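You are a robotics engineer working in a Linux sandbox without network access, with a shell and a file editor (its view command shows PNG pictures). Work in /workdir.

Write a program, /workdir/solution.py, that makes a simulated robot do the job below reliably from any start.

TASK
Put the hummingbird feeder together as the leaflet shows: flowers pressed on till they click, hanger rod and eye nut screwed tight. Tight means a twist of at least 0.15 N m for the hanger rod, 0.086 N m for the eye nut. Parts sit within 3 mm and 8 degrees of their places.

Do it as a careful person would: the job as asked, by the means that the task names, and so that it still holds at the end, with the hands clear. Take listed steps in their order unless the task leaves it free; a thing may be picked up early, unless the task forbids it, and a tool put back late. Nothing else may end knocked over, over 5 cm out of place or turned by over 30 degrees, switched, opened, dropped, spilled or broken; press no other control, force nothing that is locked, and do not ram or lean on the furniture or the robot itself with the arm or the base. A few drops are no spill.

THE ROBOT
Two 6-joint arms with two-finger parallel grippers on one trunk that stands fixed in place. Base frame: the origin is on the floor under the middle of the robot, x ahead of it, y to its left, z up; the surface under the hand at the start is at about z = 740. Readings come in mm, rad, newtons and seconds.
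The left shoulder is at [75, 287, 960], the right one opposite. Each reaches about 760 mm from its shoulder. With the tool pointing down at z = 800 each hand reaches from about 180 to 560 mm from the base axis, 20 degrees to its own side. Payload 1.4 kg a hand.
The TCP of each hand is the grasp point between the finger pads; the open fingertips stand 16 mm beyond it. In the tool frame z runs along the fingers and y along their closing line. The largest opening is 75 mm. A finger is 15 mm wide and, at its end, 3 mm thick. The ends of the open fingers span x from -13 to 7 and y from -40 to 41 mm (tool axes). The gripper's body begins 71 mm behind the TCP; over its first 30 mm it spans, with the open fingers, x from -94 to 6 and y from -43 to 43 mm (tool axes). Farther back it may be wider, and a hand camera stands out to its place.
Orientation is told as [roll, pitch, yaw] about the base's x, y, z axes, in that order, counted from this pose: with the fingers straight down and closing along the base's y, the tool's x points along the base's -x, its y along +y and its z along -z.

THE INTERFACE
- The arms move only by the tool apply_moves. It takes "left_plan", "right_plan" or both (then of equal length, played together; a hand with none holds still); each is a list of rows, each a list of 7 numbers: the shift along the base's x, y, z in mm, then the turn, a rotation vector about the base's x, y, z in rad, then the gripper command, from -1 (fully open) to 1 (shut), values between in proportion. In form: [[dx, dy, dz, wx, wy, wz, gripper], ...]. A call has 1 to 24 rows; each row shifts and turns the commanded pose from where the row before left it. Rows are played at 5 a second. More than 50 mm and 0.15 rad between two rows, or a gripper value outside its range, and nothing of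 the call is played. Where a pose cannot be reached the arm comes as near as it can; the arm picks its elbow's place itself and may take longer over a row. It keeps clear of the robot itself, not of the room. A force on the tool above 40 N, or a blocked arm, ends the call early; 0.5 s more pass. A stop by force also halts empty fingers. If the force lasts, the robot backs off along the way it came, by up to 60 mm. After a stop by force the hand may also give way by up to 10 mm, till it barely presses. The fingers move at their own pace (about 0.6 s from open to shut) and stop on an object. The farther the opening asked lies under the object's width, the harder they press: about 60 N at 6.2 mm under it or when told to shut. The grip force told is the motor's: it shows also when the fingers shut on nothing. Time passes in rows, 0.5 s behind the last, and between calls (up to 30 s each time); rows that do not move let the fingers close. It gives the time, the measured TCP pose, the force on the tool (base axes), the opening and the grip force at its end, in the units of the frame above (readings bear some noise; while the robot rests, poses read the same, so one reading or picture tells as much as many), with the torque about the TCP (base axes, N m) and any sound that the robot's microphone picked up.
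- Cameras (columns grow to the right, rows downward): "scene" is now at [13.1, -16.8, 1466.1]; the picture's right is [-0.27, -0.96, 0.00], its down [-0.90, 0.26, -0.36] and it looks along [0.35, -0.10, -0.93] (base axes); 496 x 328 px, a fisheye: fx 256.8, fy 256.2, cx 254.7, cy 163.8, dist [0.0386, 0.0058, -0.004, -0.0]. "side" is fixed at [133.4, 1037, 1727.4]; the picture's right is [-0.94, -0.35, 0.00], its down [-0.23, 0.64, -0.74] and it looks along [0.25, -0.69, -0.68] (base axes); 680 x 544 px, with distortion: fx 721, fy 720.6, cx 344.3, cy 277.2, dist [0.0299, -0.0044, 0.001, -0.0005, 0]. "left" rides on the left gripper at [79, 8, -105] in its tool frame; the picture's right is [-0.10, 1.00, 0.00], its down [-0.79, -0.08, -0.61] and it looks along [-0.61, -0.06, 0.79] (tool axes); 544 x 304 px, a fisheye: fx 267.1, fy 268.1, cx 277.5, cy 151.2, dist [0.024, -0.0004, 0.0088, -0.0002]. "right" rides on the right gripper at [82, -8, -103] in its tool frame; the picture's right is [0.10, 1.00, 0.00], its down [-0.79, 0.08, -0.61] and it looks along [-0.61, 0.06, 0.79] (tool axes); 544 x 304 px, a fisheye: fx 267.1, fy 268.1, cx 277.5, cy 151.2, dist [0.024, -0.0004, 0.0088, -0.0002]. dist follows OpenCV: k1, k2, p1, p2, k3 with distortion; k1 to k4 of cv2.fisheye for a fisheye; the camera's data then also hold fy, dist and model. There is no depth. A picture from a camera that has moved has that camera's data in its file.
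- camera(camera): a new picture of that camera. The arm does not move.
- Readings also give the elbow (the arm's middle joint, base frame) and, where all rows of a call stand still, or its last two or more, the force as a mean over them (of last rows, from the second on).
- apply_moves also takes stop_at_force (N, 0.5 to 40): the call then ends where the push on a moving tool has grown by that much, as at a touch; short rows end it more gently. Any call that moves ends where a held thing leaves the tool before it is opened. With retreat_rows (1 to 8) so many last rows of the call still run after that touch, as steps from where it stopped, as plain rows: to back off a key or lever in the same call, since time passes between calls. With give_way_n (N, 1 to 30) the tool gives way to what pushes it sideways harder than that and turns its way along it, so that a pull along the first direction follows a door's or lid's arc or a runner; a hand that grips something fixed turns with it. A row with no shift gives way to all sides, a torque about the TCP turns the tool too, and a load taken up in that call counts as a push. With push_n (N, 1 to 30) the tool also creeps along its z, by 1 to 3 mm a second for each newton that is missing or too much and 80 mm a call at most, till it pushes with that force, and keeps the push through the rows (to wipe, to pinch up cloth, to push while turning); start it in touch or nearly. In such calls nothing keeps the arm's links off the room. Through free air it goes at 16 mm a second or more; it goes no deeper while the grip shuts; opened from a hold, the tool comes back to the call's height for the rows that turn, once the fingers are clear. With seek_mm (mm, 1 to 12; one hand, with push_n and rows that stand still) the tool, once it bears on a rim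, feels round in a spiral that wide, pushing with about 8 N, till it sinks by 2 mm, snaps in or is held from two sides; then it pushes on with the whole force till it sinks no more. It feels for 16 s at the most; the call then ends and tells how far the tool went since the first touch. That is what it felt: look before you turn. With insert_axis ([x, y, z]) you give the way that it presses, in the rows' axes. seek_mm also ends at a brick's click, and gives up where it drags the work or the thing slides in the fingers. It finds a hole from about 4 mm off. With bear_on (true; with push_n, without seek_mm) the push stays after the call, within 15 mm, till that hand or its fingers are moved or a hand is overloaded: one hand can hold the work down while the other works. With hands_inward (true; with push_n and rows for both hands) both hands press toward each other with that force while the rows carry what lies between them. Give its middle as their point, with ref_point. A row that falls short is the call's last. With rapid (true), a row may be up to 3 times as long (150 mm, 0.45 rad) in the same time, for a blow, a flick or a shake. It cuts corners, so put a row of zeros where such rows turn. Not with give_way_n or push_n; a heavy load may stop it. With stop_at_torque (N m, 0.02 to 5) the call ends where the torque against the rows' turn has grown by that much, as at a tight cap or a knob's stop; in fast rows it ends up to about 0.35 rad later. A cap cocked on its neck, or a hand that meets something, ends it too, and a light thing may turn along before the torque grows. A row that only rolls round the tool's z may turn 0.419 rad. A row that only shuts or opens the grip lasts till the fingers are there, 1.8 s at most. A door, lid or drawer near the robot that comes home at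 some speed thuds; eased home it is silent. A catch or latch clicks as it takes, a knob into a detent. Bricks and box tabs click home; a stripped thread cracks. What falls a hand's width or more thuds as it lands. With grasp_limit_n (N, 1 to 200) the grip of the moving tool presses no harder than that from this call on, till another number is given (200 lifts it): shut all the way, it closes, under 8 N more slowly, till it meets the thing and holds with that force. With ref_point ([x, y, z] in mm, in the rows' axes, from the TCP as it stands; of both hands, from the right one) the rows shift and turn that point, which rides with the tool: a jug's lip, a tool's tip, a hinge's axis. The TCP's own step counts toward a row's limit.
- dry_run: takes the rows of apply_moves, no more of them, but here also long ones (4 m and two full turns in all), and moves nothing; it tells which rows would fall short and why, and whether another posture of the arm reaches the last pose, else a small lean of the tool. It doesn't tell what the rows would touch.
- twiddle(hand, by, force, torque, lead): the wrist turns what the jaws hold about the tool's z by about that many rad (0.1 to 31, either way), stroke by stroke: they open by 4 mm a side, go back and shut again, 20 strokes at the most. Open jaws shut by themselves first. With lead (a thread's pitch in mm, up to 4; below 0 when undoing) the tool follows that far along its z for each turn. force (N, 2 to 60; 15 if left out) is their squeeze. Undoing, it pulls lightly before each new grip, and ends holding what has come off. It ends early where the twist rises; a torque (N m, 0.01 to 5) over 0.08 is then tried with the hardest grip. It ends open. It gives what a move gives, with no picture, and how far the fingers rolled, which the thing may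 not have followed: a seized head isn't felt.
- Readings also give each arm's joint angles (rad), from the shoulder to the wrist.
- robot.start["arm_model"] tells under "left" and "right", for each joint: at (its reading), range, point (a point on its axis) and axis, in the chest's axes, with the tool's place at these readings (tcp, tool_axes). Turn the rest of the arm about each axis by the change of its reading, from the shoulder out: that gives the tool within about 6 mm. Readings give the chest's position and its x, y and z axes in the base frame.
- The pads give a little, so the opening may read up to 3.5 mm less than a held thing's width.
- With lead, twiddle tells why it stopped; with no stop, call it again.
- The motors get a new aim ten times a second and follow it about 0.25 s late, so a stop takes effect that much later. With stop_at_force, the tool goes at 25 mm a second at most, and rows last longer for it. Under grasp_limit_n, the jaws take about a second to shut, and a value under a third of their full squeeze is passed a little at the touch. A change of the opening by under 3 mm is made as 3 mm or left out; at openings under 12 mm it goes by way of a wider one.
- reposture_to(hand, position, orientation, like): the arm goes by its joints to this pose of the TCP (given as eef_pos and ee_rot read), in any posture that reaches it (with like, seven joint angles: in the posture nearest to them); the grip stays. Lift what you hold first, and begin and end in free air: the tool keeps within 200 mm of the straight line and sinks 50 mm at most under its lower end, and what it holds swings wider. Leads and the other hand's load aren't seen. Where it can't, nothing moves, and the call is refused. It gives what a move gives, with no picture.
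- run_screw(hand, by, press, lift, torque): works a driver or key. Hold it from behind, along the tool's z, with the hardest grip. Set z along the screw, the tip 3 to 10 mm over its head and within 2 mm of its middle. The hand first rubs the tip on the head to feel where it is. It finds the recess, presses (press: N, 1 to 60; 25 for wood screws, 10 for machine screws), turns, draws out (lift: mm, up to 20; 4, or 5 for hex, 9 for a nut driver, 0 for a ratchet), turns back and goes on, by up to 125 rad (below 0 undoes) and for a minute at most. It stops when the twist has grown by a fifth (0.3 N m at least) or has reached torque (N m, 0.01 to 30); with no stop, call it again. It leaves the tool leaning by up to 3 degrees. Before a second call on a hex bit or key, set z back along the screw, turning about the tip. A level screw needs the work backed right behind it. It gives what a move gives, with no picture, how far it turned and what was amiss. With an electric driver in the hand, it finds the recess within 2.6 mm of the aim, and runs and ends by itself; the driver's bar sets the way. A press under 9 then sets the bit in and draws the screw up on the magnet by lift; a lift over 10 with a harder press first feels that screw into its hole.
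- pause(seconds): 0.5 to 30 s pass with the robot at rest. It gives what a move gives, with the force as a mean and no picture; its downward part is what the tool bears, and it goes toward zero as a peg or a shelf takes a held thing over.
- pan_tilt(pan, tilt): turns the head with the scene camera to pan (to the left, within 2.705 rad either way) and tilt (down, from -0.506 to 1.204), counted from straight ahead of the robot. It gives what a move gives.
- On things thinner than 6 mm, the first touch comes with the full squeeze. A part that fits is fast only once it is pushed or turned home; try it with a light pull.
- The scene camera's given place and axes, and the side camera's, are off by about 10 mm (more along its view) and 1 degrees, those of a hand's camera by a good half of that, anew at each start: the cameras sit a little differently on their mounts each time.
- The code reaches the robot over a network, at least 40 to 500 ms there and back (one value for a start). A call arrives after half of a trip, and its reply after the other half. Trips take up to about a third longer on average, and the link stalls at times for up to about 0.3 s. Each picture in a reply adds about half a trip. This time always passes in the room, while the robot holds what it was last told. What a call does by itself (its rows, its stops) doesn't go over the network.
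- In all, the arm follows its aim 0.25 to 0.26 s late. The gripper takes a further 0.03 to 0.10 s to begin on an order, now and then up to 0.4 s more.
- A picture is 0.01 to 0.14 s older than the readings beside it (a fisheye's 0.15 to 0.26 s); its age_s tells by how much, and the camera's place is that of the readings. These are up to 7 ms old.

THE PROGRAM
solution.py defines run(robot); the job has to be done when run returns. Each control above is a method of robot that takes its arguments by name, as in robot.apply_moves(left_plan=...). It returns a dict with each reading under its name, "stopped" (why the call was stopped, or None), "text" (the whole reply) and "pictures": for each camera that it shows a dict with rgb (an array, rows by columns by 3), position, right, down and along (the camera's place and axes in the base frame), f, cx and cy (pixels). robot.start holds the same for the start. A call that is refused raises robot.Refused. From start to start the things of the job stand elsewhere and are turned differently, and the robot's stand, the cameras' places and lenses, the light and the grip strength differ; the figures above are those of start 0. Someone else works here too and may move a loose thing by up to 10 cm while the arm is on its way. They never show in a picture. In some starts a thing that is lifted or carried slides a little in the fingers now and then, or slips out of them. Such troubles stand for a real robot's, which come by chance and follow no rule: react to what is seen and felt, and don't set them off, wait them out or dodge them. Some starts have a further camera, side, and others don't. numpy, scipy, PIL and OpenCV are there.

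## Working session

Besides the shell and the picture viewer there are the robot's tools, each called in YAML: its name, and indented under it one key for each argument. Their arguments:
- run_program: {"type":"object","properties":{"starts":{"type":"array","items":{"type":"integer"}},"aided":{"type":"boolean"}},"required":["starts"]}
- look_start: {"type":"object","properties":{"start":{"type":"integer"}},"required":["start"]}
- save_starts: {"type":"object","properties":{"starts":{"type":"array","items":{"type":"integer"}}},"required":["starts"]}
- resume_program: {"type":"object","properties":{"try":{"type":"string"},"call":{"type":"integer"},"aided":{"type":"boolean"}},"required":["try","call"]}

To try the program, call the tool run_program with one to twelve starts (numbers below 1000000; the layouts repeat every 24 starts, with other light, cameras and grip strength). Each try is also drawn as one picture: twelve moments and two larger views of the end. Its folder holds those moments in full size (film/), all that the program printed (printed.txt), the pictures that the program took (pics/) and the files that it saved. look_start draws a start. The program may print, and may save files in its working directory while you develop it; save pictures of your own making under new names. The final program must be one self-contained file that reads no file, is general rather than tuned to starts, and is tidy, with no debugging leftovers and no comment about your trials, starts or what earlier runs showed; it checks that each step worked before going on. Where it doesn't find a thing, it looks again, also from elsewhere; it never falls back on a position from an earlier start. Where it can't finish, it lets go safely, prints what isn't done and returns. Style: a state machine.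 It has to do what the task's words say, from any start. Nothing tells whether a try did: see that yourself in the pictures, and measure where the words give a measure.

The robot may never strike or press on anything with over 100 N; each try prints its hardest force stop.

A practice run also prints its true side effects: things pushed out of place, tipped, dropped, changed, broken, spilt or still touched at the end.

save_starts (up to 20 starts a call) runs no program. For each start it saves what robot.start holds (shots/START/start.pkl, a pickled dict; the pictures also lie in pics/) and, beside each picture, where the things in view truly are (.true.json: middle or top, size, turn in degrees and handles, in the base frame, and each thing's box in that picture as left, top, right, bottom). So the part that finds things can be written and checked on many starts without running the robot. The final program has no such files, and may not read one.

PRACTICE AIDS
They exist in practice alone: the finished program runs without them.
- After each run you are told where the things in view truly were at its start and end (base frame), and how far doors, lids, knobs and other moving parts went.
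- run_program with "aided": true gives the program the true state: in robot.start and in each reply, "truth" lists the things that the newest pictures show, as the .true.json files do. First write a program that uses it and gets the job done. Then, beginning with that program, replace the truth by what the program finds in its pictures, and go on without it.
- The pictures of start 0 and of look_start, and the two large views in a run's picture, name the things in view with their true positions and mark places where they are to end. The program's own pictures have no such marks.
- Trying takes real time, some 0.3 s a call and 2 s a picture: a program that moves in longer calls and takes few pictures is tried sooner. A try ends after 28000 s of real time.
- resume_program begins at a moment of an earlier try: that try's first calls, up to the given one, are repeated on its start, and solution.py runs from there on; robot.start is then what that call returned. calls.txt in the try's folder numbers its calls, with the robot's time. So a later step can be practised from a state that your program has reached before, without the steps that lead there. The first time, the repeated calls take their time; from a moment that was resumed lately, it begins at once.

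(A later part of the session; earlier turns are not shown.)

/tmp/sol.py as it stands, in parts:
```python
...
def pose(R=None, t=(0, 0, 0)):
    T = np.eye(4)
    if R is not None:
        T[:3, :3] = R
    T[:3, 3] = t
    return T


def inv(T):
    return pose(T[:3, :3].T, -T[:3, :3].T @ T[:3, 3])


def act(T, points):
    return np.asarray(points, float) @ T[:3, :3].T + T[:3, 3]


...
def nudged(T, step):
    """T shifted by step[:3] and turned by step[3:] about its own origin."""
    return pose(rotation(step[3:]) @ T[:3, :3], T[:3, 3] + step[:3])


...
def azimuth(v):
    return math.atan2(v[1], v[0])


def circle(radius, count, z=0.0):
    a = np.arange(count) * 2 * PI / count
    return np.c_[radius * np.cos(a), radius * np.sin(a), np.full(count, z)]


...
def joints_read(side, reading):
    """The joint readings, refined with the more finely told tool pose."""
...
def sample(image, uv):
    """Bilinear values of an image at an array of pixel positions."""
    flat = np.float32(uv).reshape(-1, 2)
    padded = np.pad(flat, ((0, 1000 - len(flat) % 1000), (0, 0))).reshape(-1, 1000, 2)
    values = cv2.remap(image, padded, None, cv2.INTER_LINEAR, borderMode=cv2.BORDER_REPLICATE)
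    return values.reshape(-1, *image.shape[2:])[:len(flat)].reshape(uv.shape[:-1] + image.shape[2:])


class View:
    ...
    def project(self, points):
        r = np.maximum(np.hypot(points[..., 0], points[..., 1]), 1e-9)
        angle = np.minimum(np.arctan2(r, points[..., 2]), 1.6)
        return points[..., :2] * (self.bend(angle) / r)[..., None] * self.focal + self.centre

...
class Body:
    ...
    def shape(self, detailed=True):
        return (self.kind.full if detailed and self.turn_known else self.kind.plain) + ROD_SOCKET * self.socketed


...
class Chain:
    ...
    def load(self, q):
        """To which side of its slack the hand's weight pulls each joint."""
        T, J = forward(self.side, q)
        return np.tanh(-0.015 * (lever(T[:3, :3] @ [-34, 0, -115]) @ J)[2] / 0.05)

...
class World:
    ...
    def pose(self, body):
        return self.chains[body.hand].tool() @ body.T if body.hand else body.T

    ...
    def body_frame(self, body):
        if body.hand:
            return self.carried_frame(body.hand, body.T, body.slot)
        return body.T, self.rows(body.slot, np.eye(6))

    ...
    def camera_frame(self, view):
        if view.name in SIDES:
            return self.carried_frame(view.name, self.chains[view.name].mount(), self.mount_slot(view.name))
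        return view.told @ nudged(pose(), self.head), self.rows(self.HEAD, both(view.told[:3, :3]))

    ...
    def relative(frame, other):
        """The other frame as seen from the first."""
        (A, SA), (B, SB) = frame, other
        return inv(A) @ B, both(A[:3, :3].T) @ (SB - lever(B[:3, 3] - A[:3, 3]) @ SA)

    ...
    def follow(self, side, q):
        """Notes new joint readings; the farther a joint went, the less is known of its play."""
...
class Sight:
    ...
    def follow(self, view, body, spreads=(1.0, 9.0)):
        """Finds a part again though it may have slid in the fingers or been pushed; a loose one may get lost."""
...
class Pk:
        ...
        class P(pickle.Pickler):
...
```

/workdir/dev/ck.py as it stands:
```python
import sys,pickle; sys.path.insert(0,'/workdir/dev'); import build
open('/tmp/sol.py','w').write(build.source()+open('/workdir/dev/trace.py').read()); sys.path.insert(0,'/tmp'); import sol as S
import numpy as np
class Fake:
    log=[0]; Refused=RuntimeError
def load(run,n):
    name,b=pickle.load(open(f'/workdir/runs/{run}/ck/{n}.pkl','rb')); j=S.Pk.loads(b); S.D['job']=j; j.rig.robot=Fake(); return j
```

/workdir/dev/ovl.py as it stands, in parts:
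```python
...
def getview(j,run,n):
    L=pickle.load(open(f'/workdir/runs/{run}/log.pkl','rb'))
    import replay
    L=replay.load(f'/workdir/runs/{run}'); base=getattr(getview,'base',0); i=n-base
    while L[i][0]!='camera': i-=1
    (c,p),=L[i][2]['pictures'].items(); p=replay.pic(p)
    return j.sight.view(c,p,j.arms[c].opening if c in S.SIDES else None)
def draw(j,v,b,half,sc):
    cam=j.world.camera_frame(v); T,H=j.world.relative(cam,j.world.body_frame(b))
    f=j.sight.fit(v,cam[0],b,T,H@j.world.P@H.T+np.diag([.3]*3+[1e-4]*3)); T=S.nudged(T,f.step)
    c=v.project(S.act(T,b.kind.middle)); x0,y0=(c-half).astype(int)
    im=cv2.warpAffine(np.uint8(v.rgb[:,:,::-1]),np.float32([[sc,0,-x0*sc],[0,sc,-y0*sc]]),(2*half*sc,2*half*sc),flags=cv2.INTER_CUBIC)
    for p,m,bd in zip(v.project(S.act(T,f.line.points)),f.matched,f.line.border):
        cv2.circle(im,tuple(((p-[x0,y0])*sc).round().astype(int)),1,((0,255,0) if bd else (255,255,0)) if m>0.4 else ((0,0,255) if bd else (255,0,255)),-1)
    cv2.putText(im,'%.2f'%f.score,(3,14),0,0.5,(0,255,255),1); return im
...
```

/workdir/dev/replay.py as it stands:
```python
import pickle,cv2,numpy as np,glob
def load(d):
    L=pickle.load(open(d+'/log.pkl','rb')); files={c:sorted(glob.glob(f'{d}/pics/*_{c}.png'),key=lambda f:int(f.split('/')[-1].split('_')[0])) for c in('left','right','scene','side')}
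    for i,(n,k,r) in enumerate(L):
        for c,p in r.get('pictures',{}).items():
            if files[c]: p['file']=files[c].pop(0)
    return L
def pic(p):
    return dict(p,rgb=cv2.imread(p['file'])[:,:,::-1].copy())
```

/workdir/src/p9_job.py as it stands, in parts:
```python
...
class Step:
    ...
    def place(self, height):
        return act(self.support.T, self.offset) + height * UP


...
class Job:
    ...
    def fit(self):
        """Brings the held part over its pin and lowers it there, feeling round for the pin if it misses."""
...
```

run_program:
  starts: [4,7,9,10,11,12,13,19]

```text
start 4: the program ran to its end; ended at 1501 s after 793 calls; force stops 0; side effects: none; picture: runs/019_start4/film.png
truly, at the start (base frame, mm): nectar dish middle [426.0, -44.0, 776.0], turned -91.0 degrees; perch ring middle [369.0, 199.0, 750.0], turned -176.0 degrees; feeder cover middle [500.0, -243.0, 752.0], turned -2.0 degrees; rain guard middle [345.0, 438.0, 757.0], turned -6.0 degrees; ant moat middle [392.0, -449.0, 752.0], turned -11.0 degrees; feeding flower middle [541.0, -107.0, 749.0], turned -51.0 degrees; feeding flower middle [345.0, -237.0, 749.0], turned 157.0 degrees; feeding flower middle [619.0, -37.0, 749.0], turned 176.0 degrees; feeding flower middle [629.0, -92.0, 749.0], turned -1.0 degrees; feeding flower middle [421.0, -354.0, 749.0], turned -5.0 degrees; hanger rod middle [568.0, 225.0, 797.0], turned -65.0 degrees; eye nut middle [603.0, 393.0, 748.0], turned -64.0 degrees; drilled block middle [580.0, 198.0, 746.0], turned -65.0 degrees
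truly, at the end (base frame, mm): nectar dish middle [295.0, 0.0, 776.0], turned 152.0 degrees; perch ring middle [296.0, -1.0, 774.0], turned 7.0 degrees; feeder cover middle [295.0, 0.0, 788.0], turned -94.0 degrees; rain guard middle [296.0, 0.0, 853.0], turned 156.0 degrees; ant moat middle [295.0, 0.0, 881.0], turned -73.0 degrees; feeding flower middle [332.0, 23.0, 794.0], turned -32.0 degrees; feeding flower middle [328.0, -28.0, 794.0], turned 17.0 degrees; feeding flower middle [284.0, 43.0, 794.0], turned -6.0 degrees; feeding flower middle [251.0, 3.0, 794.0], turned -111.0 degrees; feeding flower middle [278.0, -41.0, 794.0], turned -15.0 degrees; hanger rod middle [295.0, 0.0, 852.0], turned -38.0 degrees; eye nut middle [295.0, 0.0, 918.0], turned -45.0 degrees
Trouble: the fingers have not closed on the hanger rod.
The feeder is put together.
real 2042s cpu 45s

start 7: the program ran to its end; ended at 1455 s after 763 calls; force stops 0; side effects: none; picture: runs/019_start7/film.png
truly, at the start (base frame, mm): nectar dish middle [420.0, 45.0, 776.0], turned 111.0 degrees; perch ring middle [494.0, 277.0, 750.0], turned -80.0 degrees; feeder cover middle [512.0, -139.0, 752.0], turned -172.0 degrees; rain guard middle [554.0, 508.0, 757.0], turned 102.0 degrees; ant moat middle [344.0, -436.0, 752.0], turned -93.0 degrees; feeding flower middle [529.0, -270.0, 749.0], turned 133.0 degrees; feeding flower middle [271.0, -185.0, 749.0], turned -98.0 degrees; feeding flower middle [563.0, 18.0, 749.0], turned -139.0 degrees; feeding flower middle [346.0, -271.0, 749.0], turned -122.0 degrees; feeding flower middle [505.0, -331.0, 749.0], turned 145.0 degrees; hanger rod middle [702.0, 373.0, 797.0], turned -108.0 degrees; eye nut middle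 [584.0, 102.0, 748.0], turned -61.0 degrees
truly, at the end (base frame, mm): nectar dish middle [300.0, -3.0, 776.0], turned 14.0 degrees; perch ring middle [299.0, -3.0, 774.0], turned 134.0 degrees; feeder cover middle [299.0, -3.0, 788.0], turned 121.0 degrees; rain guard middle [299.0, -3.0, 853.0], turned -85.0 degrees; ant moat middle [300.0, -3.0, 881.0], turned -49.0 degrees; feeding flower middle [255.0, 1.0, 794.0], turned 37.0 degrees; feeding flower middle [333.0, -32.0, 794.0], turned -124.0 degrees; feeding flower middle [337.0, 20.0, 794.0], turned -174.0 degrees; feeding flower middle [289.0, 40.0, 794.0], turned -118.0 degrees; feeding flower middle [282.0, -44.0, 794.0], turned 120.0 degrees; hanger rod middle [300.0, -3.0, 852.0], turned -143.0 degrees; eye nut middle [300.0, -3.0, 918.0], turned -57.0 degrees
Trouble: the left arm was stopped: stopped in row 9 (left hand): the held thing left the tool; the commanded pose is now the measured one.
Trouble: the flower is not to be seen where it should be.
The feeder is put together.
real 1994s cpu 44s

start 9: the program ran to its end; ended at 1221 s after 675 calls; force stops 0; side effects: none; picture: runs/019_start9/film.png
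truly, at the start (base frame, mm): nectar dish middle [539.0, 44.0, 776.0], turned -92.0 degrees; perch ring middle [518.0, 237.0, 750.0], turned -89.0 degrees; feeder cover middle [495.0, -142.0, 752.0], turned -99.0 degrees; rain guard middle [431.0, 480.0, 757.0], turned -36.0 degrees; ant moat middle [338.0, -287.0, 752.0], turned -31.0 degrees; feeding flower middle [292.0, -187.0, 749.0], turned 75.0 degrees; feeding flower middle [336.0, 6.0, 749.0], turned -144.0 degrees; feeding flower middle [660.0, -72.0, 749.0], turned -110.0 degrees; feeding flower middle [655.0, -258.0, 749.0], turned -50.0 degrees; feeding flower middle [477.0, -315.0, 749.0], turned 160.0 degrees; hanger rod middle [698.0, 384.0, 797.0], turned -79.0 degrees; eye nut middle [750.0, 310.0, 748.0], turned 155.0 degrees
truly, at the end (base frame, mm): nectar dish middle [295.0, -1.0, 776.0], turned -166.0 degrees; perch ring middle [296.0, 0.0, 774.0], turned -167.0 degrees; feeder cover middle [294.0, -1.0, 788.0], turned -125.0 degrees; rain guard middle [294.0, -1.0, 853.0], turned -167.0 degrees; ant moat middle [294.0, -1.0, 881.0], turned 18.0 degrees; feeding flower middle [338.0, 0.0, 794.0], turned -31.0 degrees; feeding flower middle [307.0, 41.0, 794.0], turned 147.0 degrees; feeding flower middle [259.0, -27.0, 794.0], turned 174.0 degrees; feeding flower middle [308.0, -42.0, 794.0], turned -35.0 degrees; feeding flower middle [258.0, 25.0, 794.0], turned -148.0 degrees; hanger rod middle [295.0, -1.0, 852.0], turned -94.0 degrees; eye nut middle [750.0, 310.0, 748.0], turned 155.0 degrees
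Trouble: no hand can get at the eye nut.
Trouble: no hand can get at the eye nut.
Trouble: no hand can get at the eye nut.
Trouble: no hand can get at the eye nut.
Trouble: no hand can get at the eye nut.
Trouble: no hand can get at the eye nut.
Trouble: no hand can get at the eye nut.
Trouble: no hand can get at the eye nut.
Trouble: no hand can get at the eye nut.
Trouble: no hand can get at the eye nut.
Trouble: no hand can get at the eye nut.
Trouble: no hand can get at the eye nut.
Trouble: no hand can get at the eye nut.
Not done: eye nut.
real 1472s cpu 48s

start 10: the program ran to its end; ended at 1723 s after 757 calls; force stops 0; side effects: none; picture: runs/019_start10/film.png
truly, at the start (base frame, mm): nectar dish middle [420.0, 99.0, 776.0], turned -9.0 degrees; perch ring middle [534.0, 304.0, 750.0], turned -94.0 degrees; feeder cover middle [411.0, -78.0, 752.0], turned 95.0 degrees; rain guard middle [387.0, 523.0, 757.0], turned 171.0 degrees; ant moat middle [641.0, 72.0, 752.0], turned -92.0 degrees; feeding flower middle [503.0, -217.0, 749.0], turned -39.0 degrees; feeding flower middle [569.0, -84.0, 749.0], turned -160.0 degrees; feeding flower middle [479.0, -400.0, 749.0], turned -120.0 degrees; feeding flower middle [354.0, -206.0, 749.0], turned -8.0 degrees; feeding flower middle [518.0, -273.0, 749.0], turned -40.0 degrees; hanger rod middle [764.0, 403.0, 797.0], turned -97.0 degrees; eye nut middle [583.0, 467.0, 748.0], turned 122.0 degrees
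truly, at the end (base frame, mm): nectar dish middle [299.0, 93.0, 776.0], turned -102.0 degrees; perch ring middle [299.0, 94.0, 774.0], turned 95.0 degrees; feeder cover middle [299.0, 94.0, 788.0], turned 22.0 degrees; rain guard middle [299.0, 94.0, 853.0], turned 53.0 degrees; ant moat middle [299.0, 94.0, 881.0], turned -149.0 degrees; feeding flower middle [310.0, 136.0, 794.0], turned -63.0 degrees; feeding flower middle [343.0, 97.0, 794.0], turned 97.0 degrees; feeding flower middle [265.0, 66.0, 794.0], turned -161.0 degrees; feeding flower middle [315.0, 53.0, 794.0], turned -1.0 degrees; feeding flower middle [262.0, 117.0, 794.0], turned 6.0 degrees; hanger rod middle [299.0, 93.0, 852.0], turned -124.0 degrees; eye nut middle [299.0, 93.0, 918.0], turned 21.0 degrees
The feeder is put together.
real 2222s cpu 46s

start 11: the program ran to its end; ended at 364 s after 204 calls; force stops 0; side effects: none; picture: runs/019_start11/film.png
truly, at the start (base frame, mm): nectar dish middle [404.0, -135.0, 776.0], turned 170.0 degrees; perch ring middle [560.0, 105.0, 750.0], turned -90.0 degrees; feeder cover middle [611.0, -91.0, 752.0], turned -72.0 degrees; rain guard middle [382.0, 325.0, 757.0], turned 122.0 degrees; ant moat middle [423.0, -544.0, 752.0], turned 86.0 degrees; feeding flower middle [553.0, -396.0, 749.0], turned -141.0 degrees; feeding flower middle [432.0, -294.0, 749.0], turned -26.0 degrees; feeding flower middle [705.0, -264.0, 749.0], turned -45.0 degrees; feeding flower middle [498.0, -433.0, 749.0], turned -35.0 degrees; feeding flower middle [598.0, -295.0, 749.0], turned 102.0 degrees; hanger rod middle [691.0, 295.0, 797.0], turned -88.0 degrees; eye nut middle [759.0, 246.0, 748.0], turned -162.0 degrees
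truly, at the end (base frame, mm): nectar dish middle [296.0, -3.0, 776.0], turned -168.0 degrees; perch ring middle [296.0, -2.0, 774.0], turned -67.0 degrees; feeder cover middle [296.0, -3.0, 788.0], turned -42.0 degrees; rain guard middle [382.0, 325.0, 757.0], turned 122.0 degrees; ant moat middle [423.0, -544.0, 752.0], turned 86.0 degrees; feeding flower middle [553.0, -396.0, 749.0], turned -141.0 degrees; feeding flower middle [300.0, 40.0, 794.0], turned -36.0 degrees; feeding flower middle [705.0, -264.0, 749.0], turned -45.0 degrees; feeding flower middle [498.0, -433.0, 749.0], turned -35.0 degrees; feeding flower middle [598.0, -295.0, 749.0], turned 102.0 degrees; hanger rod middle [691.0, 295.0, 797.0], turned -88.0 degrees; eye nut middle [759.0, 246.0, 748.0], turned -162.0 degrees
Trouble: no hand can get at the flower.
Trouble: no hand can get at the flower.
Trouble: no hand can get at the flower.
Trouble: no hand can get at the flower.
Trouble: no hand can get at the flower.
Trouble: no hand can get at the flower.
Trouble: no hand can get at the flower.
Trouble: no hand can get at the flower.
Trouble: no hand can get at the flower.
Trouble: no hand can get at the flower.
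Trouble: no hand can get at the flower.
Trouble: no hand can get at the flower.
Not done: flower, flower, flower, flower, hanger rod, rain guard, ant moat, eye nut.
real 365s cpu 37s

start 12: the program ran to its end; ended at 1865 s after 1150 calls; force stops 0; side effects: feeder flower2 is still touched; picture: runs/019_start12/film.png
truly, at the start (base frame, mm): nectar dish middle [452.0, 81.0, 776.0], turned -91.0 degrees; perch ring middle [502.0, 276.0, 750.0], turned -92.0 degrees; feeder cover middle [489.0, -115.0, 752.0], turned -75.0 degrees; rain guard middle [432.0, 522.0, 757.0], turned 32.0 degrees; ant moat middle [660.0, -126.0, 752.0], turned 49.0 degrees; feeding flower middle [564.0, 7.0, 749.0], turned 86.0 degrees; feeding flower middle [299.0, 3.0, 749.0], turned -99.0 degrees; feeding flower middle [400.0, -402.0, 749.0], turned -84.0 degrees; feeding flower middle [555.0, -376.0, 749.0], turned 48.0 degrees; feeding flower middle [337.0, -176.0, 749.0], turned -118.0 degrees; hanger rod middle [620.0, 503.0, 797.0], turned -94.0 degrees; eye nut middle [686.0, 330.0, 748.0], turned -111.0 degrees
truly, at the end (base frame, mm): nectar dish middle [301.0, 1.0, 776.0], turned -114.0 degrees; perch ring middle [300.0, 1.0, 774.0], turned -126.0 degrees; feeder cover middle [301.0, 1.0, 788.0], turned -49.0 degrees; rain guard middle [432.0, 522.0, 757.0], turned 32.0 degrees; ant moat middle [660.0, -126.0, 752.0], turned 49.0 degrees; feeding flower middle [564.0, 7.0, 749.0], turned 86.0 degrees; feeding flower middle [261.0, 18.0, 804.0], turned -166.0 degrees; feeding flower middle [400.0, -402.0, 749.0], turned -84.0 degrees; feeding flower middle [555.0, -376.0, 749.0], turned 48.0 degrees; feeding flower middle [310.0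, 44.0, 794.0], turned -153.0 degrees; hanger rod middle [620.0, 503.0, 797.0], turned -94.0 degrees; eye nut middle [686.0, 330.0, 748.0], turned -111.0 degrees
Trouble: the flower does not go on.
Trouble: the flower does not go on.
Trouble: the flower does not go on.
Trouble: the flower does not go on.
Trouble: the flower does not go on.
Trouble: the flower does not go on.
 + 24]}, **options)
  File "solution.py", line 1442, in call
    self.reading = getattr(self.robot, control)(**arguments)
                   ~~~~~~~~~~~~~~~~~~~~~~~~~~~~^^^^^^^^^^^^^
  File "solution.py", line 2218, in g
    if len(s.log) > LIMIT[0] or time.time() - s.t0 > LIMIT[1]: raise Watchdog(f'watchdog after {len(s.log)} calls')
                                                               ^^^^^^^^^^^^^^^^^^^^^^^^^^^^^^^^^^^^^^^^^^^^^^^^^^^^
<run_path>.Watchdog: watchdog after 1151 calls

real 2322s cpu 77s

start 13: the program ran to its end; ended at 1618 s after 759 calls; force stops 0; side effects: none; picture: runs/019_start13/film.png
truly, at the start (base frame, mm): nectar dish middle [479.0, -59.0, 776.0], turned -178.0 degrees; perch ring middle [468.0, 132.0, 750.0], turned 2.0 degrees; feeder cover middle [302.0, -158.0, 752.0], turned 85.0 degrees; rain guard middle [308.0, 389.0, 757.0], turned 75.0 degrees; ant moat middle [514.0, -337.0, 752.0], turned 47.0 degrees; feeding flower middle [433.0, -526.0, 749.0], turned -91.0 degrees; feeding flower middle [666.0, -281.0, 749.0], turned -120.0 degrees; feeding flower middle [372.0, -377.0, 749.0], turned -91.0 degrees; feeding flower middle [525.0, -411.0, 749.0], turned -145.0 degrees; feeding flower middle [650.0, -438.0, 749.0], turned 180.0 degrees; hanger rod middle [597.0, 356.0, 797.0], turned -101.0 degrees; eye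 nut middle [616.0, -71.0, 748.0], turned 73.0 degrees
truly, at the end (base frame, mm): nectar dish middle [302.0, 45.0, 776.0], turned 119.0 degrees; perch ring middle [303.0, 47.0, 774.0], turned -84.0 degrees; feeder cover middle [302.0, 46.0, 788.0], turned 24.0 degrees; rain guard middle [302.0, 46.0, 853.0], turned -17.0 degrees; ant moat middle [301.0, 45.0, 881.0], turned -8.0 degrees; feeding flower middle [269.0, 16.0, 794.0], turned -101.0 degrees; feeding flower middle [311.0, 89.0, 794.0], turned -133.0 degrees; feeding flower middle [263.0, 68.0, 794.0], turned -36.0 degrees; feeding flower middle [320.0, 6.0, 794.0], turned -149.0 degrees; hanger rod middle [302.0, 45.0, 852.0], turned -129.0 degrees; eye nut middle [302.0, 45.0, 918.0], turned -67.0 degrees
Trouble: the right arm can't reach all along its way.
Trouble: the right arm can't reach there.
Trouble: the right arm can't reach there.
Trouble: the right arm can't reach there.
Trouble: the right arm can't reach there.
Trouble: the right arm can't reach there.
Trouble: the right arm can't reach there.
Trouble: the right arm can't reach there.
Trouble: the right arm can't reach there.
Trouble: the right arm can't reach there.
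Trouble: the right arm can't reach there.
Trouble: the right arm can't reach there.
Not done: eye nut.
real 2110s cpu 47s

start 19: the program ran to its end; ended at 1699 s after 740 calls; force stops 0; side effects: none; picture: runs/019_start19/film.png
truly, at the start (base frame, mm): nectar dish middle [418.0, -261.0, 776.0], turned -134.0 degrees; perch ring middle [543.0, -103.0, 750.0], turned -133.0 degrees; feeder cover middle [288.0, -362.0, 752.0], turned 51.0 degrees; rain guard middle [617.0, 110.0, 757.0], turned -50.0 degrees; ant moat middle [144.0, -607.0, 752.0], turned -116.0 degrees; feeding flower middle [224.0, -464.0, 749.0], turned -130.0 degrees; feeding flower middle [433.0, -420.0, 749.0], turned 116.0 degrees; feeding flower middle [244.0, -518.0, 749.0], turned 129.0 degrees; feeding flower middle [59.0, -636.0, 749.0], turned -28.0 degrees; feeding flower middle [427.0, -672.0, 749.0], turned -170.0 degrees; hanger rod middle [772.0, -153.0, 797.0], turned -118.0 degrees; eye nut middle [567.0, -324.0, 748.0], turned -126.0 degrees
truly, at the end (base frame, mm): nectar dish middle [294.0, -54.0, 776.0], turned -171.0 degrees; perch ring middle [293.0, -53.0, 774.0], turned -154.0 degrees; feeder cover middle [293.0, -53.0, 788.0], turned 33.0 degrees; rain guard middle [293.0, -54.0, 853.0], turned 134.0 degrees; ant moat middle [293.0, -54.0, 881.0], turned -23.0 degrees; feeding flower middle [296.0, -10.0, 794.0], turned -60.0 degrees; feeding flower middle [336.0, -42.0, 794.0], turned 67.0 degrees; feeding flower middle [252.0, -38.0, 794.0], turned 70.0 degrees; feeding flower middle [265.0, -88.0, 794.0], turned 25.0 degrees; feeding flower middle [317.0, -90.0, 794.0], turned -177.0 degrees; hanger rod middle [294.0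, -54.0, 852.0], turned -51.0 degrees; eye nut middle [294.0, -54.0, 918.0], turned -69.0 degrees
Trouble: the hanger rod is not to be seen where it should be.
The feeder is put together.
real 2241s cpu 44s
```

```bash
cd /workdir; awk '$1>=560' runs/019_start10/trace.txt | grep -v "  fingers\|settled" | cut -c1-190 | sed -n 1,200p | grep -A100 "PICK nut" | awk '!/look/ || ++n%3==0' | head -60
```

```text
 560 PICK nut t=1226 left rest 0 hold [ 0.  0. 33.] lean 0.90 cant 0.00 cost 5.0
 568   glide [-3.8 -3.3 -1.9]  [-3.4, -3.0, 1.7]
 569   look left 0.2s nut:0.76/157/1.6 +7   
 574   dip  [-5.4, -2.3, 3.3]
 576   glide [-0.1  0.2  3.8]  [0.5, 0.2, -2.5]
 577 SET_DOWN nut t=1262
 577   berth [390 360] [ 0.1 -7.9 -6.1]
 583   glide [ 0.2 -0.1 -6.3]  [-3.0, -3.4, 4.4]
 586   look left 0.0s nut:0.81/129/0.6 +1   
 586 PICK nut t=1288 left rest None hold [ 0.  0. 36.] lean 0.00 cant 0.00 cost 0.0
 593   glide [1.1 0.6 0.2]  [-1.5, 0.2, 1.4]
 594   look left 0.0s nut:0.86/88/1.1 +1   
 600   glide [0.1 0.2 0.7]  [0.7, 0.0, -3.1]
 601 FIT nut t=1315
 607   look left 0.2s guar:0.99/57/0.5 nut:0.96/53/0.6 moat:0.72/101/0.4 +4  inhand [ 0.6 -0.1 36.1] [  10.8    3.7 -999.9] rel -0.89 0.16 h 109.66 tilt 7 -9
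 609   dip rel 0.76 -0.38 h 100.61 tilt 28 -23 [-1.0, 1.2, 1.1]
 610   glide [ 1.7 -0.9 -2.2] rel -0.83 0.55 h 100.24 tilt -3 -1 [1.7, -3.4, 2.8]
 616   twists 0.04(7) 0.07(8) 0.04(8) 0.06(7) turned 3.1 rel -0.58 -0.00 h 99.47 tilt -6 0
 616 REGRIP nut t=1355
 630   twists 0.05(8) 0.08(8) 0.06(8) 0.00(8) turned 6.3 rel -0.54 -0.07 h 98.82 tilt -5 -1
 641   twists 0.04(7) 0.03(8) 0.06(10) 0.03(9) turned 9.4 rel -0.54 -0.11 h 98.38 tilt -5 -1
 645   look left 0.2s guar:0.98/57/0.7 nut:0.79/118/2.6 moat:0.70/101/0.5 +4   rel -0.61 -0.14 h 97.18 tilt -5 -2
 653   twists 0.04(8) 0.06(8) 0.08(10) 0.06(9) turned 12.6 rel -0.53 -0.14 h 97.83 tilt -5 -1
 663   twists 0.10(8) 0.07(8) 0.09(9) 0.05(10) turned 15.7 rel -0.50 -0.15 h 97.40 tilt -5 -2
 676   twists 0.04(8) 0.05(8) 0.08(9) 0.03(8) turned 18.8 rel -0.47 -0.19 h 96.79 tilt -5 -2
 679   look left 0.1s guar:0.99/56/0.4 nut:0.78/115/1.4 moat:0.69/102/0.3 +4   rel -0.50 -0.24 h 95.70 tilt -4 -3
 686   twists 0.06(8) 0.02(9) 0.04(9) 0.06(10) turned 22.0 rel -0.47 -0.22 h 96.33 tilt -5 -2
 697   twists 0.06(8) 0.04(8) 0.03(9) 0.06(11) turned 25.1 rel -0.45 -0.22 h 95.83 tilt -5 -2
 708   twists 0.10(9) 0.06(9) 0.06(10) 0.05(11) turned 28.3 rel -0.42 -0.24 h 95.34 tilt -4 -2
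 712   look left 0.1s guar:0.99/59/0.8 nut:0.75/118/1.3 moat:0.71/102/0.3 +4   rel -0.47 -0.26 h 94.59 tilt -4 -3
 720   twists 0.02(8) 0.03(8) 0.10(11) 0.09(9) turned 31.4 rel -0.42 -0.23 h 94.82 tilt -4 -2
 730   twists 0.06(8) 0.04(8) 0.09(8) 0.08(8) turned 34.6 rel -0.39 -0.26 h 94.32 tilt -4 -3
 742   twists 0.06(9) 0.05(9) 0.06(10) 0.08(9) turned 37.7 rel -0.38 -0.27 h 93.91 tilt -4 -3
 745   look left 0.1s guar:0.98/55/0.5 nut:0.74/119/1.4 moat:0.72/107/0.3 +4   rel -0.41 -0.31 h 93.14 tilt -4 -3
 753   twists 0.19(8) 0.22(11) 0.31(13) turned 38.7 rel -0.38 -0.29 h 93.91 tilt -4 -3
 753 LEAVE nut t=1713
 755 FINISH nut t=1716
 757 END t=1723 dish:[301.9  92.2 739.8] ring:[301.   93.3 764.1] cove:[301.5  91.5 775.7] rod:[301.4  92.2 799.5] guar:[300.6  92.5 836.3] moat:[300.5  92.4 869.9] nut:[301.   91.9 893.5]
```

View /workdir/runs/019_start10/film.png

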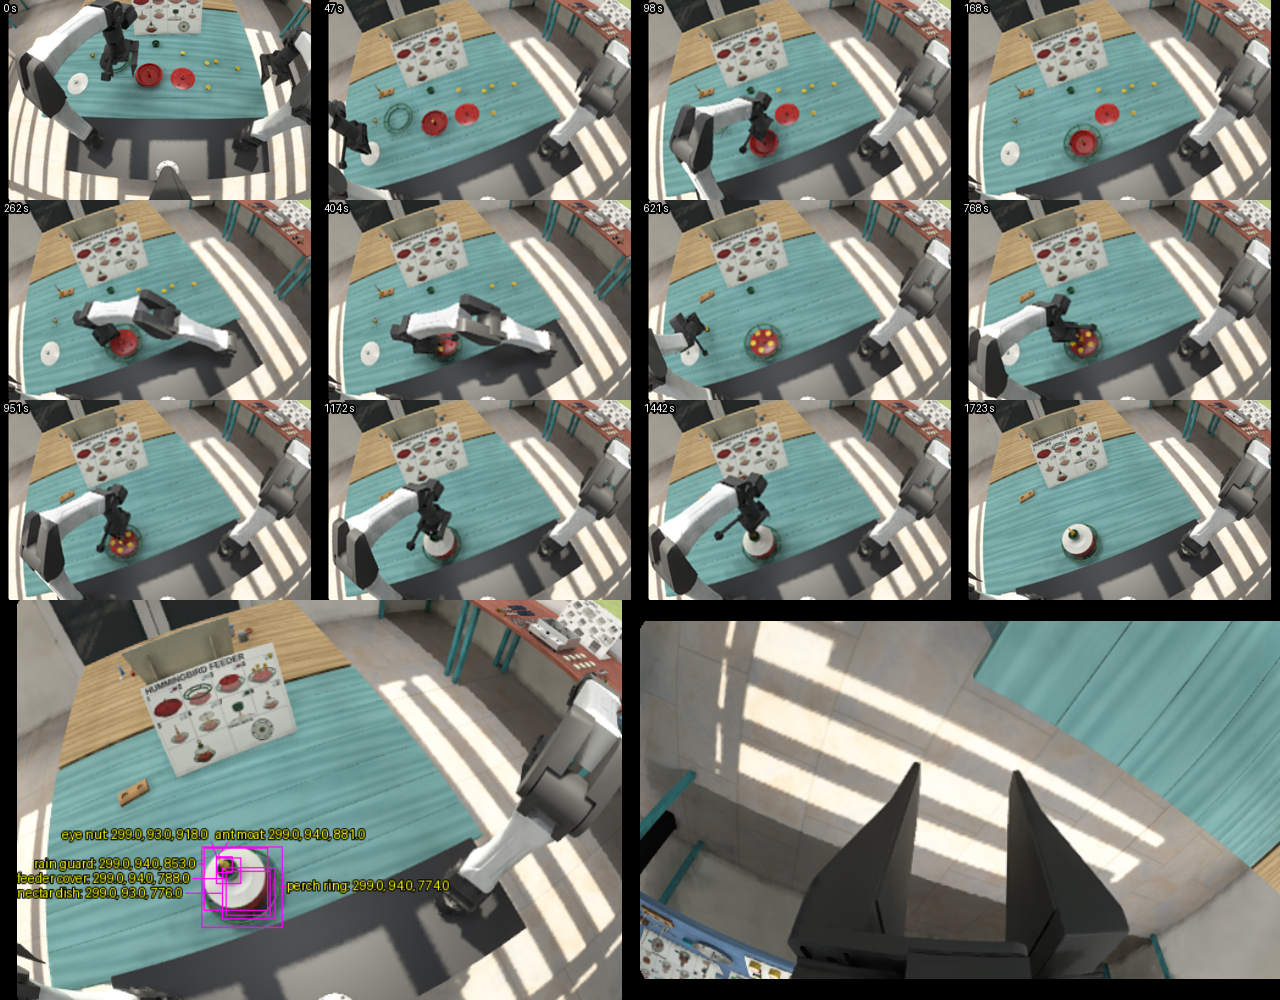

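```bash
cd /workdir; for s in 4 7 9 10 13 19; do grep "twists" runs/019_start$s/trace.txt | grep " 0\.[23]" | cut -c1-150 | sed "s/^/s$s /"; done; echo; grep -B12 -A3 -m1 "TROUBLE" runs/019_start13/trace.txt | cut -c1-170; echo; grep -B8 -A6 -m1 "TROUBLE" runs/019_start4/trace.txt | cut -c1-170;  echo; grep -B6 -A5 -m1 "TROUBLE" runs/019_start19/trace.txt | cut -c1-170
```

```text
s4  498   twists 0.02(11) 0.07(9) 0.17(8) 0.24(17) 0.25(18) 0.35(19) 0.44(20) turned 39.2 rel -0.06 -0.09 h 59.66 tilt -1 -2
s4  645   twists 0.04(7) 0.05(8) 0.10(10) 0.02(8) turned 3.1 rel -0.18 0.25 h 99.46 tilt -2 3
s4  659   twists 0.01(8) 0.07(7) 0.05(10) 0.11(10) turned 6.3 rel -0.19 0.21 h 98.90 tilt -2 2
s4  788   twists 0.16(7) 0.19(7) 0.20(13) 0.14(11) 0.25(12) 0.27(11) turned 39.7 rel -0.23 -0.07 h 93.93 tilt -2 -1
s7  476   twists 0.03(9) 0.07(9) 0.17(9) 0.31(18) 0.30(17) turned 38.9 rel -0.12 0.10 h 59.74 tilt -2 2
s7  759   twists 0.22(8) 0.21(10) turned 38.6 rel 0.07 -0.19 h 93.92 tilt 1 -2
s9  515   twists 0.05(9) 0.09(8) 0.22(9) 0.29(17) 0.31(17) turned 38.9 rel -0.01 -0.12 h 59.77 tilt -0 -2
s10  451   twists 0.07(7) 0.06(7) 0.24(8) 0.27(16) 0.34(19) 0.36(18) turned 39.1 rel -0.17 0.02 h 59.67 tilt -3 0
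s10  753   twists 0.19(8) 0.22(11) 0.31(13) turned 38.7 rel -0.38 -0.29 h 93.91 tilt -4 -3
s13  473   twists 0.08(9) 0.09(9) 0.18(8) 0.33(18) 0.33(18) turned 38.9 rel -0.10 0.01 h 59.70 tilt -2 0
s13  731   twists 0.22(9) 0.26(10) turned 38.6 rel -0.35 -0.22 h 93.92 tilt -4 -2
s19  464   twists 0.05(8) 0.07(9) 0.19(8) 0.30(17) 0.32(17) turned 38.9 rel 0.04 0.10 h 59.71 tilt 1 2
s19  736   twists 0.19(8) 0.26(12) 0.29(12) turned 38.7 rel 0.01 -0.09 h 93.94 tilt 0 -1

 712   twists 0.04(8) 0.04(10) 0.07(10) 0.09(9) turned 34.6 rel -0.38 -0.20 h 94.31 tilt -4 -2
 716   look right 0.2s guar:0.98/56/1.0 nut:0.78/123/1.0 moat:0.65/107/0.2 +4   rel -0.34 -0.18 h 93.75 tilt -3 -2
 716   settled [ 0.2 -0.7 -0.5  0.2 -3.1 -2. ] rel -0.34 -0.18 h 93.75 tilt -3 -2
 717   fingers 0.0 4.8 59.3 rel -0.34 -0.18 h 93.75 tilt -3 -2
 723   fingers 43.4 43.8 0.1 rel -1.65 0.67 h 92.81 tilt -1 -3
 723   twists 0.05(9) 0.09(8) 0.06(10) 0.10(8) turned 37.7 rel -0.37 -0.21 h 93.93 tilt -4 -2
 726   look right 0.1s guar:0.99/56/1.3 nut:0.76/124/0.9 moat:0.68/108/0.3 +4   rel -0.35 -0.24 h 93.19 tilt -3 -2
 726   settled [ 0.9 -0.3 -0.5  0.1 -2.5  1.9] rel -0.35 -0.24 h 93.19 tilt -3 -2
 727   fingers 0.0 4.8 58.8 rel -0.35 -0.24 h 93.19 tilt -3 -2
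 731   fingers 43.4 43.8 0.0 rel 0.65 2.74 h 92.59 tilt -2 -1
 731   twists 0.22(9) 0.26(10) turned 38.6 rel -0.35 -0.22 h 93.92 tilt -4 -2
 731 LEAVE nut t=1577
 731 TROUBLE Trouble("the right arm can't reach all along its way")
 731 RECOVER nut t=1577
 734   look right 0.2s  +4   rel -0.33 -0.27 h 93.00 tilt -4 -3
 734 TROUBLE Trouble("the right arm can't reach there")

 317   look left 0.1s rod:0.10/115/3.2 +1   
 319   look left 0.1s rod:0.87/114/2.1 +1   
 321   look left 0.0s rod:0.86/126/3.1 +1   
 324   look left 0.1s rod:0.05/202/1.8 +2   
 325   glide [ -5.9  -2.4 -16. ]  [5.0, 0.7, 4.5]
 326   look left 0.1s rod:0.83/183/2.7 +3   
 334   settled [ -6.2   1.  -15.2  16.9  17.   13.4] 
 335   fingers 0.0 5.0 36.7 
 335 TROUBLE Trouble('the fingers have not closed on the hanger rod')
 335 RECOVER rod t=546
 337   fingers 33.7 34.0 0.0 
 338   glide [ 0.8 -0.4  9.2]  [-1.5, -0.5, -1.7]
 339   look left 0.0s  +2   
 339 PICK rod t=552 left rest None hold [ 0.   0.  50.7] lean 0.00 cant 0.00 cost 0.6
 342   look left 0.1s rod:0.06/116/1.2 +1   

 292   glide [-1.3 -0.2 -3.3]  [-7.3, -1.8, 1.6]
 293   look right 0.0s rod:0.72/240/2.7 +1   
 301   settled [-0.7  0.3  3.6 -3.1  5.5 -2.9] 
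 302   fingers 0.0 18.9 32.0 
 303   glide [2.1 0.3 5.6]  [1.7, 0.7, -2.9]
 304   look right 0.0s rod:0.37/272/2.0X +0  inhand [51.3 -0.2 24.5] [-876.2    4.8 -482. ] 
 304 TROUBLE Trouble('the hanger rod is not to be seen where it should be')
 304 RECOVER rod t=609
 306   glide [3.7 0.8 8.4]  [-3.0, -0.7, 1.8]
 306 SET_DOWN rod t=614
 306   berth [ 490 -220] [ 8.6  1.6 -4.8]
 309   look right 0.1s rod:0.35/277/2.0X +2  inhand [51.3 -0.3 24.5] [-876.3    5.  -481.7] 
```

```bash
cd /workdir; grep -n "PICK\|FIT\|TROUBLE" runs/019_start12/trace.txt | sed -n 6,16p | cut -c1-120; grep -B75 -m1 "TROUBLE" runs/019_start12/trace.txt | grep "dip\|look" | awk 'NR<9 || /dip/' | cut -c1-170 | head -24
```

```text
76: 111 FIT cove t=203
85: 125 PICK flow3 t=230 right rest None hold [ 0.   0.  17.5] lean 0.00 cant 0.00 cost 0.0
94: 140 FIT flow3 t=253
107: 158 PICK flow1 t=287 left rest None hold [ 0.   0.  17.5] lean 0.00 cant 0.00 cost 0.0
116: 172 FIT flow1 t=315
198: 291 TROUBLE Trouble('the flower does not go on')
208: 301 PICK flow1 t=521 left rest None hold [ 0.   0.  17.5] lean 0.00 cant 0.00 cost 0.1
217: 315 FIT flow1 t=542
299: 503 TROUBLE Trouble('the flower does not go on')
309: 513 PICK flow1 t=844 left rest None hold [ 0.   0.  17.5] lean 0.00 cant 0.00 cost 0.1
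318: 528 FIT flow1 t=867
 190   look left 0.1s cove:0.84/39/1.2 flow1:0.82/45/0.4 +3  inhand [ 0.  -0.1 23.1] [  27.9    6.3 -999.6] rel -0.39 -0.55 h 17.97 tilt 6 -0
 199   dip rel -0.11 -0.23 h 14.80 tilt 13 -6 [-2.3, 3.9, 4.9]
 200   look left 0.1s cove:0.84/41/0.8 flow1:0.82/44/0.3 +3  inhand [-0.  -0.1 23.1] [  25.7    6.6 -999.6] rel -0.47 -0.26 h 15.28 tilt 13 -8
 202   look left 0.1s cove:0.87/39/1.3 flow1:0.79/47/0.2 +3  inhand [-0.  -0.1 23.1] [  25.6    7.1 -999.6] rel -1.64 0.38 h 17.54 tilt 9 -3
 204   dip rel -0.58 0.44 h 15.15 tilt 16 -9 [-2.5, 3.2, 5.8]
 205   look left 0.2s cove:0.88/40/0.8 flow1:0.84/43/0.4 +3  inhand [-0.  -0.1 23.1] [  25.5    6.4 -999.7] rel -0.35 0.26 h 15.38 tilt 15 -8
 207   look left 0.1s cove:0.87/39/0.4 flow1:0.80/45/0.5 +3  inhand [-0.  -0.1 23.1] [  25.     6.9 -999.7] rel -1.02 0.48 h 17.78 tilt 6 -5
 216   dip rel -0.54 -1.34 h 15.11 tilt 24 -6 [-1.6, 2.8, 4.3]
 222   dip rel 1.11 0.51 h 14.82 tilt 2 -13 [-2.2, 2.4, 6.4]
 229   dip rel -1.42 -0.92 h 15.17 tilt 18 -9 [-2.1, 3.1, 5.0]
 235   dip rel 0.21 1.03 h 15.23 tilt 3 -17 [-1.1, 2.7, 3.9]
 242   dip rel 1.35 -2.32 h 15.04 tilt 17 -6 [-1.6, 2.8, 6.1]
 249   dip rel -1.20 0.02 h 15.15 tilt 3 -6 [-1.0, 1.5, 4.2]
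 256   dip rel 1.78 -1.07 h 14.65 tilt 10 -10 [-1.9, 2.6, 5.7]
 262   dip rel -0.46 1.20 h 15.32 tilt 3 -17 [-2.0, 2.7, 5.3]
 267   dip rel 0.89 -1.70 h 15.29 tilt 11 -11 [-1.3, 2.2, 4.2]
 272   dip rel 1.80 0.01 h 15.09 tilt -0 -17 [-0.7, 2.1, 4.4]
 277   dip rel 1.15 0.90 h 15.20 tilt -6 -14 [-0.9, 2.6, 4.3]
 283   dip rel -1.78 0.18 h 15.10 tilt 1 -12 [-1.4, 2.8, 4.8]
 289   dip rel 0.20 1.62 h 15.15 tilt -5 -25 [-1.6, 2.9, 5.3]
```

```bash
cd /workdir; rm -f /tmp/m.png; ls runs/019_start12/ck | sort -n | tr '\n' ' '; sed -n 85,106p runs/019_start12/trace.txt | grep -v "fingers" | cut -c1-160 | tail -13; python dev/ovl.py /tmp/m.png 110 2 019_start12:158:2 019_start12:291:2 019_start12:503:2
```

```text
31.pkl 42.pkl 49.pkl 62.pkl 69.pkl 82.pkl 92.pkl 95.pkl 111.pkl 122.pkl 125.pkl 140.pkl 152.pkl 155.pkl 158.pkl 172.pkl 291.pkl 293.pkl 301.pkl 315.pkl 503.pkl 505.pkl 513.pkl 528.pkl 646.pkl 648.pkl 656.pkl 670.pkl 786.pkl 788.pkl 796.pkl 810.pkl 950.pkl 952.pkl 960.pkl 974.pkl 1101.pkl 1103.pkl 1111.pkl 1123.pkl  140   look right 0.2s flow3:0.81/60/1.2 +6  inhand [ 1.3 -0.1 23.6] [ -36.6    7.6 -999.3] 
 140 FIT flow3 t=253
 143   look right 0.2s cove:0.78/31/1.8 flow3:0.78/59/0.6 +6  inhand [ 1.3  0.  23.8] [ -45.1    4.3 -999. ] rel -0.14 -0.43 h 31.85 tilt 2 -8
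 146   look right 0.2s cove:0.91/40/0.8 flow3:0.78/56/0.5 +6  inhand [ 1.2  0.  23.9] [ -48.5    3.  -998.8] rel 1.06 -0.54 h 21.27 tilt 5 -0
 150   settled [ 0.   0.2 -0.2  3.2 -9.  70.4] rel 0.94 1.01 h 18.55 tilt 9 3
 151   dip rel -0.79 -1.03 h 11.04 tilt 19 16 [-2.3, -1.5, 1.2]
 152   glide [-0.7  0.4 -1.4] rel -0.09 -1.34 h 8.89 tilt 1 -4 [1.1, 2.7, 2.2]
 152 PRESS flow3 t=277
 153   push 10 rel -0.66 -2.81 h 7.38 tilt 4 1 [-0.8, 1.2, 6.9]
 154    !! ['heard: snap'] None
 154   push 16 rel -1.10 -4.16 h 5.90 tilt 6 5 [1.2, 2.5, 13.6]
 155 LEAVE flow3 t=283
 158   look right 0.2s cove:0.87/45/1.6 flow3:0.71/72/1.9 +6   rel -0.64 -0.31 h 8.04 tilt 5 10
```

View /tmp/m.png

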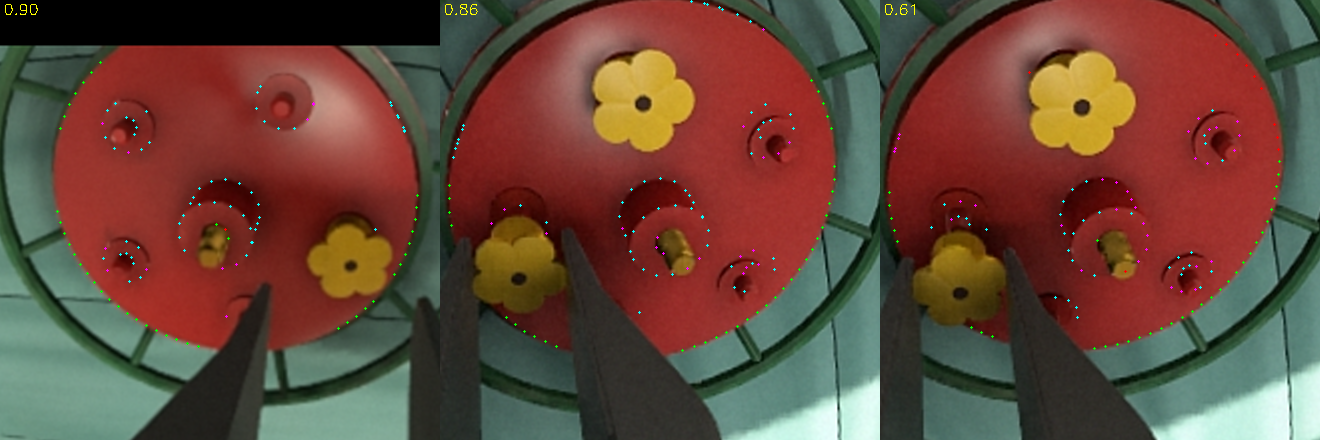

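```bash
cd /workdir; grep "look\|settled\|END" runs/019_start12/trace.txt | tail -4 | cut -c1-230; cat > /tmp/t.py <<'E'
import sys; sys.path.insert(0,'/workdir/dev')
from ovl import *
for n in (158,172,291,503,1101):
    j=load('019_start12',n); c=j.world.bodies[2]
    print(n,'cover',c.T[:3,3],'turn %.1f'%(np.degrees(S.azimuth(c.T[:,0]))%72),'sd %.1f'%np.degrees(j.world.P[c.slot,c.slot][5,5]**.5),'step off',j.step.offset,'place',j.step.place(0),'body',j.world.pose(j.step.body)[:3,3])
j=load('019_start12',291); v=getview(j,'019_start12',291)
a=draw(j,v,j.step.body,45,5)
cam=j.world.camera_frame(v)[0]; b=j.step.body
T=S.inv(cam)@j.world.pose(b); x0,y0=(v.project(S.act(T,b.kind.middle))-45).astype(int)
for r,z in ((8.8,8),(3.3,14.6),(8.8,4)):
    for p in v.project(S.act(S.inv(cam),S.circle(r,24,z)+j.step.place(0))): cv2.circle(a,tuple(((p-[x0,y0])*5).round().astype(int)),1,(255,255,255),-1)
j=load('019_start12',1101); v=getview(j,'019_start12',1101); c=draw(j,v,j.step.body,45,5)
cv2.imwrite('/tmp/m.png',np.hstack([a,c]))
E
rm -f /tmp/m.png; python /tmp/t.py
```

```text
1145   settled [ 0.6 -1.   1.5 -2.1 -9.7  5.1] rel -0.34 -0.33 h 16.91 tilt 10 -2
1147   look left 0.2s cove:0.85/40/0.6 flow1:0.82/48/0.1 +4  inhand [ 1.6 -0.1 23.5] [  13.8   -3.  -999.9] rel -0.56 0.16 h 15.79 tilt 11 -5
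1149   look left 0.2s cove:0.85/39/0.8 flow1:0.81/47/0.1 +4  inhand [ 1.6 -0.  23.5] [  14.5   -3.1 -999.9] rel -0.84 1.71 h 18.35 tilt 6 -4
1150 END t=1865 dish:[298.8   1.7 739.9] ring:[298.4   2.5 764.3] cove:[298.5   2.  775.9] rod:[615.8 506.4 745. ] guar:[429.1 526.3 740.1] moat:[ 659.1 -121.3  740. ] nut:[703.  318.1 753. ]
158 cover [298.1   0.  775.3] turn 10.4 sd 0.3 step off [44.  0.  0.] place [304.   43.6 775.2] body [303.9  43.6 783.2]
172 cover [298.2  -0.1 775.3] turn 10.4 sd 0.3 step off [13.6 41.8  0. ] place [258.5  18.9 775.2] body [367.4 201.2 765.1]
291 cover [297.5  -0.4 775.4] turn 17.2 sd 0.3 step off [13.6 41.8  0. ] place [255.9  13.8 775.3] body [254.4  12.8 794.4]
503 cover [297.4   0.1 775.6] turn 16.6 sd 0.3 step off [13.6 41.8  0. ] place [255.9  14.7 775.6] body [255.2  12.8 796. ]
1101 cover [299.3   2.2 775.9] turn 13.8 sd 0.2 step off [13.6 41.8  0. ] place [258.5  18.9 775.8] body [257.6  21.  792.3]
```

View /tmp/m.png

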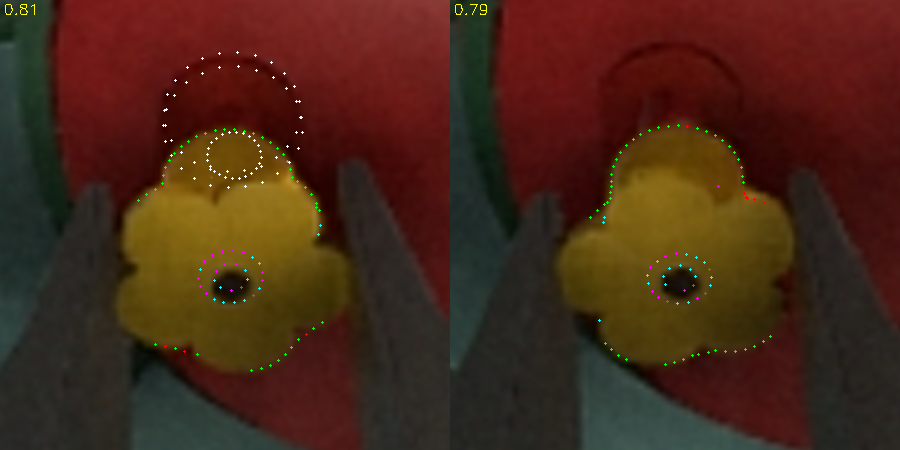

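```bash
cd /workdir; cat > /tmp/t.py <<'E'
import sys; sys.path.insert(0,'/workdir/dev')
from ovl import *
import replay
L=replay.load('/workdir/runs/019_start12')
ims=[]
for ck,n in ((158,158),(172,174),(291,200),(291,290),(1123,1149)):
    j=load('019_start12',ck)
    i=n
    while L[i][0]!='camera': i+=1
    k=i
    while 'left_joint angles' not in L[k][2]: k-=1
    for s in S.SIDES: j.world.follow(s,S.joints_read(s,L[k][2]))
    j.rig.reading=L[k][2]
    v=getview(j,'019_start12',i); c=j.world.bodies[2]
    cam=j.world.camera_frame(v); T,H=j.world.relative(cam,j.world.body_frame(c))
    c.turn_known=False
    f=j.sight.fit(v,cam[0],c,T,H@j.world.P@H.T+np.diag([4.]*3+[1e-5]*3)); T=S.nudged(T,f.step)
    W=cam[0]@T; c0=W[:3,3]
    g=np.stack(np.meshgrid(np.arange(-70,70,.4),np.arange(70,-70,-.4)),-1)
    uv=v.project(S.act(S.inv(cam[0]),np.dstack([g,np.full(g.shape[:2],7)])+c0))
    im=np.uint8(np.clip(S.sample(v.rgb,uv)[:,:,::-1]*1.4,0,255)).copy()
    for p in S.act(c.T,S.circle(44,5))-c.T[:3,3]: cv2.circle(im,(int((p[0]+70)/.4),int((70-p[1])/.4)),22,(255,255,255),1)
    cv2.putText(im,f'{i} est {np.degrees(S.azimuth(c.T[:,0]))%72:.1f}',(3,14),0,0.5,(0,255,255),1); ims.append(im)
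ims.append(ims[0]*0)
cv2.imwrite('/tmp/m.png',np.vstack([np.hstack(ims[:3]),np.hstack(ims[3:])]))
E
rm -f /tmp/m.png; python /tmp/t.py
```

```text
(no output)
```

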